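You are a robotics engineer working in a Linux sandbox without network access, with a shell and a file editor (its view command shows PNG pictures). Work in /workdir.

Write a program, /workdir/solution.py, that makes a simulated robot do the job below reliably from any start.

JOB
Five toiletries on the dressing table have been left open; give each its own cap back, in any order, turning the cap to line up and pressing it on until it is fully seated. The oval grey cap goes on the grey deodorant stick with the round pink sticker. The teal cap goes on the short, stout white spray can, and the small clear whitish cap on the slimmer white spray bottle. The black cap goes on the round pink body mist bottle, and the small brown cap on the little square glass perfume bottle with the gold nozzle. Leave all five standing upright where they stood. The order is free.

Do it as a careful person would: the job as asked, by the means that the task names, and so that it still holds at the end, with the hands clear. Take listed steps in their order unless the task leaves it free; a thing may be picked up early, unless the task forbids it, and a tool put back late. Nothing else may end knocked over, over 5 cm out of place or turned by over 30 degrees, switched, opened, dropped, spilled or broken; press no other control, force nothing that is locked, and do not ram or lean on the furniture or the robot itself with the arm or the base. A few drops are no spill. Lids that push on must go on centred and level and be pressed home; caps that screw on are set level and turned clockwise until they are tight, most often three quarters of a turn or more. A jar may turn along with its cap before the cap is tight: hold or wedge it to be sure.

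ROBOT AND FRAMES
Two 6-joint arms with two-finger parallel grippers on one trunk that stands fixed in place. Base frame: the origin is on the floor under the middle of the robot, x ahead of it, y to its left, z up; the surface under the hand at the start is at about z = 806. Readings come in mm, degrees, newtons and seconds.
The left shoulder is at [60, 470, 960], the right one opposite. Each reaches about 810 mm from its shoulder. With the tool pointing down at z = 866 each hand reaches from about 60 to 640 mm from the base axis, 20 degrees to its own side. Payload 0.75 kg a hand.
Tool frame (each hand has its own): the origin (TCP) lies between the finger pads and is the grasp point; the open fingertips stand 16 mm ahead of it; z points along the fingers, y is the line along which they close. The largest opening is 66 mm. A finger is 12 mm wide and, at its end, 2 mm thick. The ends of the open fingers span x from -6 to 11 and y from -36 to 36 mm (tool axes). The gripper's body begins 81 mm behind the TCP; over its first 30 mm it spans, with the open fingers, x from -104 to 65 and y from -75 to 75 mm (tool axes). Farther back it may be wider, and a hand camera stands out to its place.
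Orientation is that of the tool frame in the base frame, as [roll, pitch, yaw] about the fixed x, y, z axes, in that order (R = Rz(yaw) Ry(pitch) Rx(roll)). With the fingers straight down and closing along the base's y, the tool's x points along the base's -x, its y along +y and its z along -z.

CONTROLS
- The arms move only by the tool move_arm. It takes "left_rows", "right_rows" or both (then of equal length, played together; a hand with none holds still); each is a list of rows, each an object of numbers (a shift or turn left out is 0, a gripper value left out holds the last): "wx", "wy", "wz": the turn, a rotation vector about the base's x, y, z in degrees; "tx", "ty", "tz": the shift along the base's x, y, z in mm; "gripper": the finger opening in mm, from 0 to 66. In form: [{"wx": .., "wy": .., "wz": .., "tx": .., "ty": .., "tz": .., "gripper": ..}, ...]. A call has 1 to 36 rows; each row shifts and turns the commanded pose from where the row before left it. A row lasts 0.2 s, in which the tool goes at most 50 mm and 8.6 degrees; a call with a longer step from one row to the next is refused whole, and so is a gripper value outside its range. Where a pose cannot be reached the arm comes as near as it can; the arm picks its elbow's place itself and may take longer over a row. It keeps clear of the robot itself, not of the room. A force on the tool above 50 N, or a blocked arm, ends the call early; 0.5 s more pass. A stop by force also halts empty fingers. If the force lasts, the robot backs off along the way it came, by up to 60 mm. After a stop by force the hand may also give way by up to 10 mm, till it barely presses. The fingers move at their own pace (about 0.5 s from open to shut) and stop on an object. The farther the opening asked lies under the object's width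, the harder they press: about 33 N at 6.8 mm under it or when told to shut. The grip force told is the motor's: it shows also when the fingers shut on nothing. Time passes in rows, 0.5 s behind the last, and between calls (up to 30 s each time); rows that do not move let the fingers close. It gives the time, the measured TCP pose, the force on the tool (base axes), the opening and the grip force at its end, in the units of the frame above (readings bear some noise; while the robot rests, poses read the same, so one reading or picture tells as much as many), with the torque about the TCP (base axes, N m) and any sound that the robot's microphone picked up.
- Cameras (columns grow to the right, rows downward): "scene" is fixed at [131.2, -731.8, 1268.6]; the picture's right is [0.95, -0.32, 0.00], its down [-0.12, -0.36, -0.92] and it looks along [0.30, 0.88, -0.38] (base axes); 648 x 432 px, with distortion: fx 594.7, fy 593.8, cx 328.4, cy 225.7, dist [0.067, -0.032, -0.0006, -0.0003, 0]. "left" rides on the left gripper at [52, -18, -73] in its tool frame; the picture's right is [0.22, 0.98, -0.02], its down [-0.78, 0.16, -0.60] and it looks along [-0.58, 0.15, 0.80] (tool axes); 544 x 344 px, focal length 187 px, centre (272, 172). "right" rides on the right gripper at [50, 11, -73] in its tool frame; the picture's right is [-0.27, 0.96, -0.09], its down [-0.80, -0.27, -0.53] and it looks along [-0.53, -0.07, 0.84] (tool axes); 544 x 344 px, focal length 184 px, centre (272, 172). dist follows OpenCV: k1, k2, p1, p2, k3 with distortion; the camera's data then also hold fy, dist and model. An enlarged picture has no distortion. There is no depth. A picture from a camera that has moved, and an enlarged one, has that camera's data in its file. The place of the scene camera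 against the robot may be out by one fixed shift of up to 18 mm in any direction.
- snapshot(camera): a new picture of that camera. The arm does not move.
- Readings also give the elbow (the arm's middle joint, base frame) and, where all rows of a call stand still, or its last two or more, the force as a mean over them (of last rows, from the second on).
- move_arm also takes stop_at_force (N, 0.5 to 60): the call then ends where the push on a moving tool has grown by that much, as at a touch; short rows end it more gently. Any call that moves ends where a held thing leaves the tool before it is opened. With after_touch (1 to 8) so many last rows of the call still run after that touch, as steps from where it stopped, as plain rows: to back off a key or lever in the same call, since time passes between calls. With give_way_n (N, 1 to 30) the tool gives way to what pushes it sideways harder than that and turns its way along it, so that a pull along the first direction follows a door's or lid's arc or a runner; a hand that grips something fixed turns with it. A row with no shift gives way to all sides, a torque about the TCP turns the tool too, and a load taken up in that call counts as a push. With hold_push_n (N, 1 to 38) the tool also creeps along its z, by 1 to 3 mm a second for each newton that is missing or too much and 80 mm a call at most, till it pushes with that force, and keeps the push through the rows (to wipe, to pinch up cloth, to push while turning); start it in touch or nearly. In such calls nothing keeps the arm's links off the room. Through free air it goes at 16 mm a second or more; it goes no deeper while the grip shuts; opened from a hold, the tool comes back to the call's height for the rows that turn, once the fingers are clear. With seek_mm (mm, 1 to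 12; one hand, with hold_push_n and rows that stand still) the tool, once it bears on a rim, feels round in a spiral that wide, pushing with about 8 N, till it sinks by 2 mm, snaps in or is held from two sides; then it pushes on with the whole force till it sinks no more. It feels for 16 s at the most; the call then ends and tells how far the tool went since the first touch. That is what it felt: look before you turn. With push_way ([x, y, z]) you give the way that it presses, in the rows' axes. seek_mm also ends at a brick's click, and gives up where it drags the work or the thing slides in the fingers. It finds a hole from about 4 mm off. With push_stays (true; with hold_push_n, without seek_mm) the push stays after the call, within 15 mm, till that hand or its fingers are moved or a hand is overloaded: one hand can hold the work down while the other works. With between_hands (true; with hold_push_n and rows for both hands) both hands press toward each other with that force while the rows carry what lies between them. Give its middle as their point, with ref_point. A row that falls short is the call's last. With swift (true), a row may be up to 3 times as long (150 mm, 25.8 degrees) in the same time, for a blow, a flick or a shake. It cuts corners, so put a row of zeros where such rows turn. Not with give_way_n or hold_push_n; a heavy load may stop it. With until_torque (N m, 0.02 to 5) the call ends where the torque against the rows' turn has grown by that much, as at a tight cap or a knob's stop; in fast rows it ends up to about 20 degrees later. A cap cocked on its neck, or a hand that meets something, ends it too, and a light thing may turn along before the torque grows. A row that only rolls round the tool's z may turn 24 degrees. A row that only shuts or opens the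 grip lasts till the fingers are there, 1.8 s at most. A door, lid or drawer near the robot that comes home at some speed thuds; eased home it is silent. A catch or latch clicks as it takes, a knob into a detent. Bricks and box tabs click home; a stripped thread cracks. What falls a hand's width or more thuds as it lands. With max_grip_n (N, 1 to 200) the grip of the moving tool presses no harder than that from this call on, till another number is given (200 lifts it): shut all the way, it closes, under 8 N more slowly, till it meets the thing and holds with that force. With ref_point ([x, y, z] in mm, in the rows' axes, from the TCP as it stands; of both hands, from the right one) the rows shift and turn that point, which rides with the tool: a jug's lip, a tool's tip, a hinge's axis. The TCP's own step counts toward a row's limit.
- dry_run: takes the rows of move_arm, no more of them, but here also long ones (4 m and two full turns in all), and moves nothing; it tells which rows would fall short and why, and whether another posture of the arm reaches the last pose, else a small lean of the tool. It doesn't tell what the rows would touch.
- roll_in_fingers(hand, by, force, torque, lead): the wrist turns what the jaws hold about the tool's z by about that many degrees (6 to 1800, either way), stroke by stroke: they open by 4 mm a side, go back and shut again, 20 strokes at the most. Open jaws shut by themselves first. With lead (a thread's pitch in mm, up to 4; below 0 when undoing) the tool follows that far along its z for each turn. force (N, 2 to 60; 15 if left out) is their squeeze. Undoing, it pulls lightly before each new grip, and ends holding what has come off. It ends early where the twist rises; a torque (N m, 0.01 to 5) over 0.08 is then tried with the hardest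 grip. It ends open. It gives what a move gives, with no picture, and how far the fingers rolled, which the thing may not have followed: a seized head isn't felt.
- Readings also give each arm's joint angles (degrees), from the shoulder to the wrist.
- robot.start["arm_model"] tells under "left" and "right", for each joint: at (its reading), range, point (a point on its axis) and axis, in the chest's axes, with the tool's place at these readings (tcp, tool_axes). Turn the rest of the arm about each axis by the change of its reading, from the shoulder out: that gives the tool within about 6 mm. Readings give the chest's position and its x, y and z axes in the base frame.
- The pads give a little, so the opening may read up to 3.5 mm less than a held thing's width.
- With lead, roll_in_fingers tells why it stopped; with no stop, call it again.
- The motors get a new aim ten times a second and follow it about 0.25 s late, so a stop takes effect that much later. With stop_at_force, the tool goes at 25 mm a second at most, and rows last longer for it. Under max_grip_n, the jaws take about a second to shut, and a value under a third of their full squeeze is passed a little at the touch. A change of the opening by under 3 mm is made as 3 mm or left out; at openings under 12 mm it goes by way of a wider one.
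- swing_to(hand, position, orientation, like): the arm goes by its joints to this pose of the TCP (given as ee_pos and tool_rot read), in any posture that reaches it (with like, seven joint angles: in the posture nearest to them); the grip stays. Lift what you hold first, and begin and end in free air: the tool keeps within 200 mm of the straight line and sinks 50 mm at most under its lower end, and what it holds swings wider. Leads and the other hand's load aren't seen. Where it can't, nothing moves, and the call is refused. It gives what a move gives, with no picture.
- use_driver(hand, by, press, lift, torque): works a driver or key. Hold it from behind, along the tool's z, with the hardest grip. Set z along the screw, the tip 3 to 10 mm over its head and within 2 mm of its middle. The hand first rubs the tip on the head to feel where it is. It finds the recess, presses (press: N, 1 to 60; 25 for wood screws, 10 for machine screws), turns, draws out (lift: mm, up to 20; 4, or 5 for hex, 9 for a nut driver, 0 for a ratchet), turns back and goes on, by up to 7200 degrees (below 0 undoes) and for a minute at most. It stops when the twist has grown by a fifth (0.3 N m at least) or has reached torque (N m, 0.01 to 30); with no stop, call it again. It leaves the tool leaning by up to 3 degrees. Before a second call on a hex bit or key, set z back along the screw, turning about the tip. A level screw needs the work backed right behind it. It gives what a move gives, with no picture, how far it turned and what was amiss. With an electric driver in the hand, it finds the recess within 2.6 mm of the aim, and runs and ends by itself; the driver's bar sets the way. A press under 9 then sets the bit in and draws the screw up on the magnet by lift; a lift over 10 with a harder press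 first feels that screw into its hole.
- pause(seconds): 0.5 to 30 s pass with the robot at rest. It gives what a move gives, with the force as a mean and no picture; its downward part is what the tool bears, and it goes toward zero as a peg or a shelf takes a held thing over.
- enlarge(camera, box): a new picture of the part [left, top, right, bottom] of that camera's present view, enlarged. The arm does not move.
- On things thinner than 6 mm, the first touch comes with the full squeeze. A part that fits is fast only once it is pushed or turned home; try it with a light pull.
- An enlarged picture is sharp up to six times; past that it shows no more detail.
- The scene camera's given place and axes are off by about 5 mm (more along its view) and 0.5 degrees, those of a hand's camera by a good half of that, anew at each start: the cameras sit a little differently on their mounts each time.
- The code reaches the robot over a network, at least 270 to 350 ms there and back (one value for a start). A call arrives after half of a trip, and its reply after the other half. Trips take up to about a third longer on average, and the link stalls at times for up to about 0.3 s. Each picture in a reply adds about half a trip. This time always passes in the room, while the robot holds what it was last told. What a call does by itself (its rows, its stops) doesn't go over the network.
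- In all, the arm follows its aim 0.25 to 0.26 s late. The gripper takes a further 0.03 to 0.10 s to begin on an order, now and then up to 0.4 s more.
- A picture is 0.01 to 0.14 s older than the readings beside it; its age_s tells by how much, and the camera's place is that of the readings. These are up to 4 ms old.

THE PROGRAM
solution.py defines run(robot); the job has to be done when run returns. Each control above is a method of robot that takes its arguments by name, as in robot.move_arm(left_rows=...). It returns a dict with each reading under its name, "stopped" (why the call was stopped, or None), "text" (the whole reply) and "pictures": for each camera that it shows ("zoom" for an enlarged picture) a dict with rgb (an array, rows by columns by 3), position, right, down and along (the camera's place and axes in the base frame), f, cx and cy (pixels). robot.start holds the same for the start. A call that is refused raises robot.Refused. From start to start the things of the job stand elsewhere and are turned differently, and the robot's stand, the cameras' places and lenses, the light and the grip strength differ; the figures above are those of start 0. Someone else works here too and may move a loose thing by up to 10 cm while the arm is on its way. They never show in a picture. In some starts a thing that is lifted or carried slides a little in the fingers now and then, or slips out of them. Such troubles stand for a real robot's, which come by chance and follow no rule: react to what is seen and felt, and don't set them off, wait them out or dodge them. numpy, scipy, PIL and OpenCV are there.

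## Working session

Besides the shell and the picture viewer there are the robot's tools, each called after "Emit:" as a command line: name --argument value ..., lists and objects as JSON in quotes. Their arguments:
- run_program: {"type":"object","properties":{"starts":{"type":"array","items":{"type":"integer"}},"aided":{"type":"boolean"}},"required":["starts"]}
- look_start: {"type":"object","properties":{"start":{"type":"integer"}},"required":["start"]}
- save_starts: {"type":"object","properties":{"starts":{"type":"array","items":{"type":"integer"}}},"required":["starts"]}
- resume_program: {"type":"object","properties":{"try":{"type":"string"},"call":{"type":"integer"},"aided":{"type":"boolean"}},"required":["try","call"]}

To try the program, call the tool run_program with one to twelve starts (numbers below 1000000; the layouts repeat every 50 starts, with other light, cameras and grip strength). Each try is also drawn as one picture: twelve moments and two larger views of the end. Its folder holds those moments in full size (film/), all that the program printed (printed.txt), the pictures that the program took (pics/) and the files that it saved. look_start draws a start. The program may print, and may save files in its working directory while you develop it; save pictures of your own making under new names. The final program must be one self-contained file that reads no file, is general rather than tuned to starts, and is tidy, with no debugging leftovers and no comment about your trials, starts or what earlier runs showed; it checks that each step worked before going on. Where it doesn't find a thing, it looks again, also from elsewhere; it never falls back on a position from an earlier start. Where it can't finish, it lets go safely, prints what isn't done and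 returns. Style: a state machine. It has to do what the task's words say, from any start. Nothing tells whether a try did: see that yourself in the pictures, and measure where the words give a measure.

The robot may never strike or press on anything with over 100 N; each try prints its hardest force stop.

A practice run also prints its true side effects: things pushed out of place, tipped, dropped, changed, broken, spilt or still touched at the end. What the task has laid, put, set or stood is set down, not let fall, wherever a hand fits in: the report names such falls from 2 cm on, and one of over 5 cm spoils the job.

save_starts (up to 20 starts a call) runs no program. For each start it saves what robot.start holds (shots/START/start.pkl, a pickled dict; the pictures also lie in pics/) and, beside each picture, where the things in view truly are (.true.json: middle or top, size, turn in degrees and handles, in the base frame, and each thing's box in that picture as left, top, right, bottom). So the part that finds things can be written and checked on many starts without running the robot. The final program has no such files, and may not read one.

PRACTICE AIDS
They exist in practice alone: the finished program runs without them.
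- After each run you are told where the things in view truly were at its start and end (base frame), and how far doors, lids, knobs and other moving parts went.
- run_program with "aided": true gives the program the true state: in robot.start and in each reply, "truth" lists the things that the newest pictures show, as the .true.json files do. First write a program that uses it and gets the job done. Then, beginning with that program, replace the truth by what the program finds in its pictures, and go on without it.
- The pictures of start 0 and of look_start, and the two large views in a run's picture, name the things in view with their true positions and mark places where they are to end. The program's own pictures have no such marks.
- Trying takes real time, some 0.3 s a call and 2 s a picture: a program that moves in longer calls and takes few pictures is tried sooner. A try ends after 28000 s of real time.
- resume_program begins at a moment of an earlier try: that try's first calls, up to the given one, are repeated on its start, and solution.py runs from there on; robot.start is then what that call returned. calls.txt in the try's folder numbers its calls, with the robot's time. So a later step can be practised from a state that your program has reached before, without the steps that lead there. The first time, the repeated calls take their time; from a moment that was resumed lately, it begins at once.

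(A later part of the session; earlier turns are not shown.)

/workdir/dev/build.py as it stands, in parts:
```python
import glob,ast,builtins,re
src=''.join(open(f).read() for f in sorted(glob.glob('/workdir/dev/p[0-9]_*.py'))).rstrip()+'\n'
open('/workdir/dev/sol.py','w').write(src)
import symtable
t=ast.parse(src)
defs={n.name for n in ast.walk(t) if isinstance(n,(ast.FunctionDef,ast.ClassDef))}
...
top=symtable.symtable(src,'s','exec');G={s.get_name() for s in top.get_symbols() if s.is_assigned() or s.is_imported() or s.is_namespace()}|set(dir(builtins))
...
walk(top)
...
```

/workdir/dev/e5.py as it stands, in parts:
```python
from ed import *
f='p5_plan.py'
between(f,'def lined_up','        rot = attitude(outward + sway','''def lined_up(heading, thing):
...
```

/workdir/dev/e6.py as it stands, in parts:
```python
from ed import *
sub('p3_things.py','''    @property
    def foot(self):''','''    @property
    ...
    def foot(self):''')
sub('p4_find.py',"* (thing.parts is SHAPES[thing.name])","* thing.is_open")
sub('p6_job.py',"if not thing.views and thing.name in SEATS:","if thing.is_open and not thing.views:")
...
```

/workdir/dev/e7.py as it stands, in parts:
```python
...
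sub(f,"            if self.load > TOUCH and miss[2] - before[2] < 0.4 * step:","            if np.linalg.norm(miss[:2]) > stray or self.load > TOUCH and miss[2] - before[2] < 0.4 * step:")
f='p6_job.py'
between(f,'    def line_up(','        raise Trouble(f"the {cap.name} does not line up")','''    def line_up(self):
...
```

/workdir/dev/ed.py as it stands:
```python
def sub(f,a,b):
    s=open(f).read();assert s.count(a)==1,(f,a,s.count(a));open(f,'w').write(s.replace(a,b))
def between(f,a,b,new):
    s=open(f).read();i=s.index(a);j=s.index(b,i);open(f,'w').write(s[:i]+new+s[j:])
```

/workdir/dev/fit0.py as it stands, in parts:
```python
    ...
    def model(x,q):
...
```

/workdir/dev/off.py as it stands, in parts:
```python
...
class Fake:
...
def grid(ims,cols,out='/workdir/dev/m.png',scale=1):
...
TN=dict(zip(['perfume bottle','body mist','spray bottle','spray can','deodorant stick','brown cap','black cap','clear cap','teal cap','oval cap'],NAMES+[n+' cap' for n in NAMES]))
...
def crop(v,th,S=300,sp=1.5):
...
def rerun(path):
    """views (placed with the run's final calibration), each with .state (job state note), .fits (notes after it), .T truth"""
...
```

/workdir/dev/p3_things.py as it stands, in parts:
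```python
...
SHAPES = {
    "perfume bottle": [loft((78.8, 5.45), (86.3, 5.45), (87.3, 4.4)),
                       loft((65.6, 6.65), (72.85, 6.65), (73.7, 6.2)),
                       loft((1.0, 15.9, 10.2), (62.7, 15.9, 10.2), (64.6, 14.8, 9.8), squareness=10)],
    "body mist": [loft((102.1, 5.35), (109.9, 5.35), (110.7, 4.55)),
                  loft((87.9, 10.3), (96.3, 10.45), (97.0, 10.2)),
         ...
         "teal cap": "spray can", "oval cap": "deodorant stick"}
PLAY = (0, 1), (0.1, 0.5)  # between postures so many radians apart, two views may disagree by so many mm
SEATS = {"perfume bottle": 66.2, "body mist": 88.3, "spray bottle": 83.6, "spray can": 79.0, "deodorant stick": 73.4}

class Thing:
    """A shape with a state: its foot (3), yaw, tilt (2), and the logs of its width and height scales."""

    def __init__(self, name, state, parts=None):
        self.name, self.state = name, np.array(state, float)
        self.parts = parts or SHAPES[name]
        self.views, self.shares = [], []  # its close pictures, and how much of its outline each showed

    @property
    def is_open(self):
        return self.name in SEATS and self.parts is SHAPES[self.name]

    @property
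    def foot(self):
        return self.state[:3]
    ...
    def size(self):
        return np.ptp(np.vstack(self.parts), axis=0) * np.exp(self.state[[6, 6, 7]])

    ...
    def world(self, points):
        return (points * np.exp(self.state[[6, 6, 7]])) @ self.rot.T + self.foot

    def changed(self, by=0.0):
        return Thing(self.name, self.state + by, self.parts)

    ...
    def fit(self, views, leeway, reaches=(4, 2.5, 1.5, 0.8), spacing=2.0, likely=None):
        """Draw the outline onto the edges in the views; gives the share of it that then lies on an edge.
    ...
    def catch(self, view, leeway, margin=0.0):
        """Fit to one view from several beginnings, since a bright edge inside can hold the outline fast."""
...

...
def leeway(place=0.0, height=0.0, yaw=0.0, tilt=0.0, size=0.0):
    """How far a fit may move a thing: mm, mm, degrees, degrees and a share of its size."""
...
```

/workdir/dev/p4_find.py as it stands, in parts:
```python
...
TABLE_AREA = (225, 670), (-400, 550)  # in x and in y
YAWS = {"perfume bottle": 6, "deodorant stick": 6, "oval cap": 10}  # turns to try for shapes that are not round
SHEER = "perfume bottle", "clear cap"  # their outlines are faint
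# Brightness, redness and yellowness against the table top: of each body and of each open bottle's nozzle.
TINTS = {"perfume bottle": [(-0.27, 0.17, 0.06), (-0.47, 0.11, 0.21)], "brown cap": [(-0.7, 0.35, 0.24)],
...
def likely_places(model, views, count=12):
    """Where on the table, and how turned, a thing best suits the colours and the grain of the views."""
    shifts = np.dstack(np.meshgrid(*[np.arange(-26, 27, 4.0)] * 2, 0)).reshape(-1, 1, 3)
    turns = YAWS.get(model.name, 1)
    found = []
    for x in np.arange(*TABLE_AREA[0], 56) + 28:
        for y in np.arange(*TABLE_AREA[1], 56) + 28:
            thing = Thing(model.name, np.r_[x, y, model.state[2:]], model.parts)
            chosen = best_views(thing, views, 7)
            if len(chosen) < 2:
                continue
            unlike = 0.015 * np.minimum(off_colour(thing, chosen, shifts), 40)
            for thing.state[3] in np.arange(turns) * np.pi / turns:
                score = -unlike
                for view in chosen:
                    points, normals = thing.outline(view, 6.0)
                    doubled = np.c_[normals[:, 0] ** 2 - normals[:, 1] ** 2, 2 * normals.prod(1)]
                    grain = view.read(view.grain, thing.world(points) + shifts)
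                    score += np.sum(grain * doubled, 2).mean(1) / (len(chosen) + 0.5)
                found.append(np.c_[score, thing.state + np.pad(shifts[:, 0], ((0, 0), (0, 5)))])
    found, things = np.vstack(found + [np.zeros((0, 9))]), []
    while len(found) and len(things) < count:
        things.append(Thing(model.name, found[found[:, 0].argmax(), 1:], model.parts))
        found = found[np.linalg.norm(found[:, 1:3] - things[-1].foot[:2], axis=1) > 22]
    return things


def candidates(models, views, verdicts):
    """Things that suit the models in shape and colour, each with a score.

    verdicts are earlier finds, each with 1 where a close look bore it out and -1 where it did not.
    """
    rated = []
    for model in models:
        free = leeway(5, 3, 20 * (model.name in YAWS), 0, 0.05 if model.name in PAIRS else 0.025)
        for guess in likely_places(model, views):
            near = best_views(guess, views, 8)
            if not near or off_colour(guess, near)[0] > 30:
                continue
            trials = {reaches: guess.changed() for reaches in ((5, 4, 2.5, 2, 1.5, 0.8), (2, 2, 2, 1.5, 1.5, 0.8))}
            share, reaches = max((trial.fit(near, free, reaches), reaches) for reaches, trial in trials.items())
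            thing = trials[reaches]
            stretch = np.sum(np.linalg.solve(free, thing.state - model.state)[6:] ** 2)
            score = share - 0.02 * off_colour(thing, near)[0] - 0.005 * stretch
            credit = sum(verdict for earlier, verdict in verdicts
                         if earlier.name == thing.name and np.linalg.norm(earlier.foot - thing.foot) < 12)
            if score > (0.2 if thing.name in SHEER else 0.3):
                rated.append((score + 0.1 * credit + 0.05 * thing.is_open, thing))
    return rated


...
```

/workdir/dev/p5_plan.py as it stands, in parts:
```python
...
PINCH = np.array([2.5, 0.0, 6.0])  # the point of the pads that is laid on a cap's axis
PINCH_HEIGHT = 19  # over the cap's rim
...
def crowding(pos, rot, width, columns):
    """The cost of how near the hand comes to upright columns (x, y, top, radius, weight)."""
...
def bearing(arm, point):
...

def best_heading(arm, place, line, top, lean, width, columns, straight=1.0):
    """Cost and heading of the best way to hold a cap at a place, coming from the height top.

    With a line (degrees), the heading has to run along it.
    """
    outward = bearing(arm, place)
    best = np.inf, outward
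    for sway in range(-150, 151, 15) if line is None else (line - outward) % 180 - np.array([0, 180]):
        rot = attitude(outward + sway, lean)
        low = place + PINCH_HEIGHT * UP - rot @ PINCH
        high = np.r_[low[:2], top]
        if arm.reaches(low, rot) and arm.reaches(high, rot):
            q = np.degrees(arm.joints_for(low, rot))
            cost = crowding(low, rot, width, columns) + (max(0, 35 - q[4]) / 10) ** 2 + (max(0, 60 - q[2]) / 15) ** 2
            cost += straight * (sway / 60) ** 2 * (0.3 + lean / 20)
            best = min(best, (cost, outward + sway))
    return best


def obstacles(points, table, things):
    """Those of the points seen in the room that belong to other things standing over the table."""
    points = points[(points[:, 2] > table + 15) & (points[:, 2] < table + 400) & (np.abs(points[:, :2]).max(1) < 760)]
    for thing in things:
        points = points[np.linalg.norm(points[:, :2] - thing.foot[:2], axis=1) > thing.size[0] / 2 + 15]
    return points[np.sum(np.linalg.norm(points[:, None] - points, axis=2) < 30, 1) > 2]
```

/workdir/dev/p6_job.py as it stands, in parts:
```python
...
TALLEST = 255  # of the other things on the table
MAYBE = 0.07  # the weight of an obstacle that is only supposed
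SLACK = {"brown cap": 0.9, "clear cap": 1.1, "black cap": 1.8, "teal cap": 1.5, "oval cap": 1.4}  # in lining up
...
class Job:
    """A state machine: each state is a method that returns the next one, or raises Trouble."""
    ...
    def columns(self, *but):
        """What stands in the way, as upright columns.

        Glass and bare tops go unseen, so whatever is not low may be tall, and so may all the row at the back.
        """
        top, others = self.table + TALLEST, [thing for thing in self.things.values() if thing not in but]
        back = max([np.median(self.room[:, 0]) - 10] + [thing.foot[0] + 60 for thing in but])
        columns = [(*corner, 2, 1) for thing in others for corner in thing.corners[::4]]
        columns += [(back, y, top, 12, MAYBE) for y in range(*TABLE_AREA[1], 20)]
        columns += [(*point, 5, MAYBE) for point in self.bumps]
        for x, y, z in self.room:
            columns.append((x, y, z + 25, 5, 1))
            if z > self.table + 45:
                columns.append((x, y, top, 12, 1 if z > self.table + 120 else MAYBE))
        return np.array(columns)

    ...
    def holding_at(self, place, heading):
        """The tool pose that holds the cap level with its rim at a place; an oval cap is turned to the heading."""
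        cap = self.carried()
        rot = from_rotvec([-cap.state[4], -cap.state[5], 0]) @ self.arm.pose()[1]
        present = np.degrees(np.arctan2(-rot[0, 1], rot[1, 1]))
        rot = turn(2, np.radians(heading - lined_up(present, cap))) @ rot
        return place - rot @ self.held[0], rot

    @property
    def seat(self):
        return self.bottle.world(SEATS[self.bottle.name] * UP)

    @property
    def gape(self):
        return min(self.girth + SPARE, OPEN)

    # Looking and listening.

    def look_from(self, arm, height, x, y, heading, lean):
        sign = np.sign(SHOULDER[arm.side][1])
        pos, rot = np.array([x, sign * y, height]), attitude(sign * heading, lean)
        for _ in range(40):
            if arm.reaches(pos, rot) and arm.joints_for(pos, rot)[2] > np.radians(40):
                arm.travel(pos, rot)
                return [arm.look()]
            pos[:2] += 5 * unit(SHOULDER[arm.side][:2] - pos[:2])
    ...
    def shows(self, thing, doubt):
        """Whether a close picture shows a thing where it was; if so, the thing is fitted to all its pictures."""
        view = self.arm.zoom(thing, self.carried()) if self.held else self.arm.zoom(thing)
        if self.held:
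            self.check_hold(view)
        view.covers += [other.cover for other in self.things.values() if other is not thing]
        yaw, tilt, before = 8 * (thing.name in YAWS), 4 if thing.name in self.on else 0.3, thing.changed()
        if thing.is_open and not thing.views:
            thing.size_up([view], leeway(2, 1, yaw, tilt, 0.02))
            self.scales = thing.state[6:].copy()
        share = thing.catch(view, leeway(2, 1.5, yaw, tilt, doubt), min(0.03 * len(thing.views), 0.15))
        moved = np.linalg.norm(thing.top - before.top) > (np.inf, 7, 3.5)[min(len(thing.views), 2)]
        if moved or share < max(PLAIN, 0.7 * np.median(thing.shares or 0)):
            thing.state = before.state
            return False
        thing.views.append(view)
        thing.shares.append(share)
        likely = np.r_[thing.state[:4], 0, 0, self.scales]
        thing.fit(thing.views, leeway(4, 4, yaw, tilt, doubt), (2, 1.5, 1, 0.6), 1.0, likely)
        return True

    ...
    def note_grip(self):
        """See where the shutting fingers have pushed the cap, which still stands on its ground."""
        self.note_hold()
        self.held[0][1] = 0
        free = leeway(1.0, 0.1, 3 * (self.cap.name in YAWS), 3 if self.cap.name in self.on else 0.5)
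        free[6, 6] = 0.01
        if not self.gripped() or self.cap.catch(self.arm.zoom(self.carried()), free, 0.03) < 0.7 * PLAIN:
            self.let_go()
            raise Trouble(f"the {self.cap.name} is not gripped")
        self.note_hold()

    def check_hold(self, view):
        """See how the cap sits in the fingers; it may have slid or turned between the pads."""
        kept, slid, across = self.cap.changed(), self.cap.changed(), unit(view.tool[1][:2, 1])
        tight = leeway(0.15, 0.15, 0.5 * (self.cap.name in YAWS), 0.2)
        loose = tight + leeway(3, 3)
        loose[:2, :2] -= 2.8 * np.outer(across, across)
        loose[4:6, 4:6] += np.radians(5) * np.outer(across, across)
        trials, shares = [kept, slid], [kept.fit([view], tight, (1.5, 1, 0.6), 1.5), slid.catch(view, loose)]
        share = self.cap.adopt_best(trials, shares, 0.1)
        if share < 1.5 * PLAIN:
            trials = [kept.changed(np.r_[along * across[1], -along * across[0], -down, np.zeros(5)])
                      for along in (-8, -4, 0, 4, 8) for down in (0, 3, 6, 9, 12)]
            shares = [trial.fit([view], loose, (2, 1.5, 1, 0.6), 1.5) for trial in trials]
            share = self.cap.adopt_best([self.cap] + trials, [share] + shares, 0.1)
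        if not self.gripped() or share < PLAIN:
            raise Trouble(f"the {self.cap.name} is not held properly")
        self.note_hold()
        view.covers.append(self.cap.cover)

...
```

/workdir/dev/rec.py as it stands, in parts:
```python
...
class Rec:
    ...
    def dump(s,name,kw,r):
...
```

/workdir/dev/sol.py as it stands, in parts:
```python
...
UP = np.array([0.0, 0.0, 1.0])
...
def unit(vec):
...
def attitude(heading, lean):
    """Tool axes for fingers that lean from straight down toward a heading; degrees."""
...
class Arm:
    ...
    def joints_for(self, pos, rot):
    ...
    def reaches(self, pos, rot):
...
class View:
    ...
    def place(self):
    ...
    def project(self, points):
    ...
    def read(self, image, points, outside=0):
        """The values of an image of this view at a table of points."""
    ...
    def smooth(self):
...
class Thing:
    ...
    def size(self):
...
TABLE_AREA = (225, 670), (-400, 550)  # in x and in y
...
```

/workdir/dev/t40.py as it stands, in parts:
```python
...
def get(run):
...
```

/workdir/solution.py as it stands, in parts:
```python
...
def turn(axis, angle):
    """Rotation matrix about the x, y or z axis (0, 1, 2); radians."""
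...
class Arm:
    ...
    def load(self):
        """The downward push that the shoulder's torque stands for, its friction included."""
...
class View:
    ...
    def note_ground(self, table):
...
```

```bash
cd /workdir/dev && python3 - <<'E'
from ed import *
f='p3_things.py'
sub(f,'''class Thing:
    """A shape with a state: its foot (3), yaw, tilt (2), and the logs of its width and height scales."""

    def __init__(self, name, state, parts=None):
        self.name, self.state = name, np.array(state, float)
        self.parts = parts or SHAPES[name]
''','''def toppled(cap, fall):
    """The shape of a cap that has fallen over by so many quarter turns; on its side, its closed end is at -y."""
    parts = [part @ turn(0, fall * np.pi / 2).T for part in SHAPES[cap]]
    low, high = parts[-1].min(0), parts[-1].max(0)
    return [part - [0, (low[1] + high[1]) / 2, low[2]] for part in parts]


class Thing:
    """A shape with a state: its foot (3), yaw, tilt (2), and the logs of its width and height scales."""

    def __init__(self, name, state, parts=None, fall=UPRIGHT):
        self.name, self.state, self.fall = name, np.array(state, float), fall
        self.parts = parts or (toppled(name, fall) if fall else SHAPES[name])
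''')
sub(f,'''PLAY = (0, 1)''','''YAWS = {"perfume bottle": 6, "deodorant stick": 6, "oval cap": 10}  # turns to try for shapes that are not round
UPRIGHT, LYING, UPSIDE_DOWN = range(3)
PLAY = (0, 1)''')
sub(f,'''    @property
    def foot(self):''','''    @property
    def has_yaw(self):
        return self.name in YAWS or self.fall == LYING

    @property
    def stretch(self):
        return np.exp(self.state[[6, 7, 6] if self.fall == LYING else [6, 6, 7]])

    @property
    def foot(self):''')
sub(f,"axis=0) * np.exp(self.state[[6, 6, 7]])","axis=0) * self.stretch")
sub(f,"(points * np.exp(self.state[[6, 6, 7]]))","(points * self.stretch)")
sub(f,"self.state + by, self.parts)","self.state + by, self.parts, self.fall)")
f='p4_find.py'
sub(f,'''YAWS = {"perfume bottle": 6, "deodorant stick": 6, "oval cap": 10}  # turns to try for shapes that are not round
''','')
sub(f,"    turns = YAWS.get(model.name, 1)\n","    yaws = range(0, 360, 18) if model.fall == LYING else range(0, 180, 180 // YAWS.get(model.name, 1))\n")
sub(f,"np.arange(turns) * np.pi / turns","np.radians(yaws)")
sub(f,"thing = Thing(model.name, np.r_[x, y, model.state[2:]], model.parts)","thing = model.changed(np.r_[x, y, np.zeros(6)])")
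sub(f,"Thing(model.name, found[found[:, 0].argmax(), 1:], model.parts)","model.changed(found[found[:, 0].argmax(), 1:] - model.state)")
sub(f,"20 * (model.name in YAWS)","20 * model.has_yaw")
f='p6_job.py'
sub(f,"8 * (thing.name in YAWS)","8 * thing.has_yaw")
sub(f,"3 * (self.cap.name in YAWS)","3 * self.cap.has_yaw")
sub(f,"0.5 * (self.cap.name in YAWS)","0.5 * self.cap.has_yaw")
E
python3 build.py; cat > t41.py <<'E'
from off import *
from multiprocessing import Pool
D=pickle.load(open('d41.pkl','rb'))
def one(s):
    d=D[s];V=d['scan'];st=d['st'];out=[];R={}
    for v in V: v.note_ground(st['table'])
    for name,state in st['taken'].items():
        t=d['T'].get(TN[name]);t0=time.process_time()
        rated=candidates([Thing(name,np.r_[0,0,st['table'],0,0,0,state[6:]],fall=f) for f in (0,1)],V,[])
        rated.sort(key=lambda p:-p[0]);R[name]=rated
        out.append(f"{s} {name[:5]} tilt{t['tilt']} {time.process_time()-t0:.0f}s: "+' | '.join(f"{sc:.2f} f{th.fall} d{np.linalg.norm(th.foot[:2]-t['centre'][:2]):.0f}" for sc,th in rated[:5]))
    return out,R
if __name__=='__main__':
    res=Pool(8).map(one,list(D));pickle.dump({s:r[1] for s,r in zip(D,res)},open('r41.pkl','wb'))
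    for o,_ in res: print('\n'.join(o))
E
OMP_NUM_THREADS=1 python3 t41.py
```

```text
unused UPSIDE_DOWN
100 oval  tilt0 23s: 0.78 f0 d4 | 0.40 f1 d4 | 0.39 f0 d121 | 0.30 f0 d188 | 0.30 f0 d134
100 black tilt0 16s: 0.81 f0 d3 | 0.33 f1 d2
100 brown tilt88 13s: 0.75 f1 d3
100 teal  tilt88 14s: 0.69 f1 d3
100 clear tilt0 29s: 0.45 f0 d4 | 0.23 f1 d189 | 0.23 f0 d189 | 0.22 f1 d333 | 0.22 f1 d466
102 oval  tilt0 22s: 0.65 f0 d1 | 0.35 f0 d291 | 0.34 f1 d3
102 teal  tilt90 14s: 0.80 f1 d2
102 clear tilt88 29s: 0.51 f1 d0 | 0.26 f0 d191 | 0.26 f0 d213 | 0.24 f1 d192 | 0.23 f1 d215
102 brown tilt0 12s: 0.79 f0 d2
102 black tilt180 15s: 
105 oval  tilt0 22s: 0.83 f0 d2 | 0.48 f1 d2 | 0.32 f0 d82 | 0.30 f1 d643
105 clear tilt0 29s: 0.48 f0 d0 | 0.28 f1 d462 | 0.25 f1 d462 | 0.24 f0 d138 | 0.23 f1 d180
105 black tilt180 15s: 
105 teal  tilt88 13s: 0.66 f1 d1
105 brown tilt0 13s: 0.79 f0 d2 | 0.33 f1 d2
108 oval  tilt0 21s: 0.64 f0 d7 | 0.40 f0 d83 | 0.33 f0 d254
108 clear tilt1 29s: 0.27 f0 d225 | 0.21 f0 d67 | 0.21 f1 d319 | 0.20 f1 d227
108 black tilt0 14s: 0.82 f0 d4 | 0.38 f1 d4
108 teal  tilt0 13s: 0.77 f0 d6 | 0.34 f1 d6
108 brown tilt0 11s: 0.75 f0 d4 | 0.40 f1 d703 | 0.39 f1 d756 | 0.35 f1 d706
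111 oval  tilt90 22s: 0.80 f1 d4 | 0.41 f0 d7 | 0.33 f0 d375 | 0.32 f0 d260
111 teal  tilt89 14s: 0.72 f1 d3
111 clear tilt89 29s: 0.52 f1 d2 | 0.29 f1 d202 | 0.27 f1 d322 | 0.27 f0 d232 | 0.26 f1 d234
111 black tilt0 15s: 0.86 f0 d2
111 brown tilt0 12s: 0.90 f0 d2 | 0.33 f1 d725 | 0.32 f1 d682 | 0.32 f0 d760 | 0.30 f1 d710
113 oval  tilt0 22s: 0.69 f0 d2 | 0.44 f0 d453 | 0.36 f1 d703 | 0.33 f1 d5
113 teal  tilt0 13s: 0.74 f0 d2 | 0.32 f1 d2
113 black tilt0 15s: 0.78 f0 d1 | 0.37 f1 d1
113 clear tilt90 29s: 0.48 f1 d1 | 0.26 f1 d454 | 0.24 f0 d226 | 0.24 f1 d364 | 0.24 f1 d341
113 brown tilt0 13s: 0.84 f0 d0 | 0.39 f1 d691 | 0.38 f1 d688 | 0.33 f1 d261 | 0.32 f1 d4
116 oval  tilt90 23s: 0.66 f1 d4 | 0.50 f0 d4
116 black tilt0 16s: 0.76 f0 d2 | 0.33 f1 d3
116 clear tilt89 30s: 0.46 f1 d4 | 0.21 f0 d178
116 teal  tilt88 14s: 0.61 f1 d3
116 brown tilt0 13s: 0.76 f0 d4 | 0.40 f1 d10 | 0.30 f1 d669
120 oval  tilt0 22s: 0.70 f0 d1 | 0.30 f1 d2
120 black tilt0 15s: 0.76 f0 d3 | 0.36 f1 d4
120 teal  tilt1 13s: 
120 brown tilt0 12s: 0.75 f0 d4
120 clear tilt88 28s: 0.44 f1 d1 | 0.25 f1 d445 | 0.24 f0 d203 | 0.21 f1 d493 | 0.20 f0 d188
```

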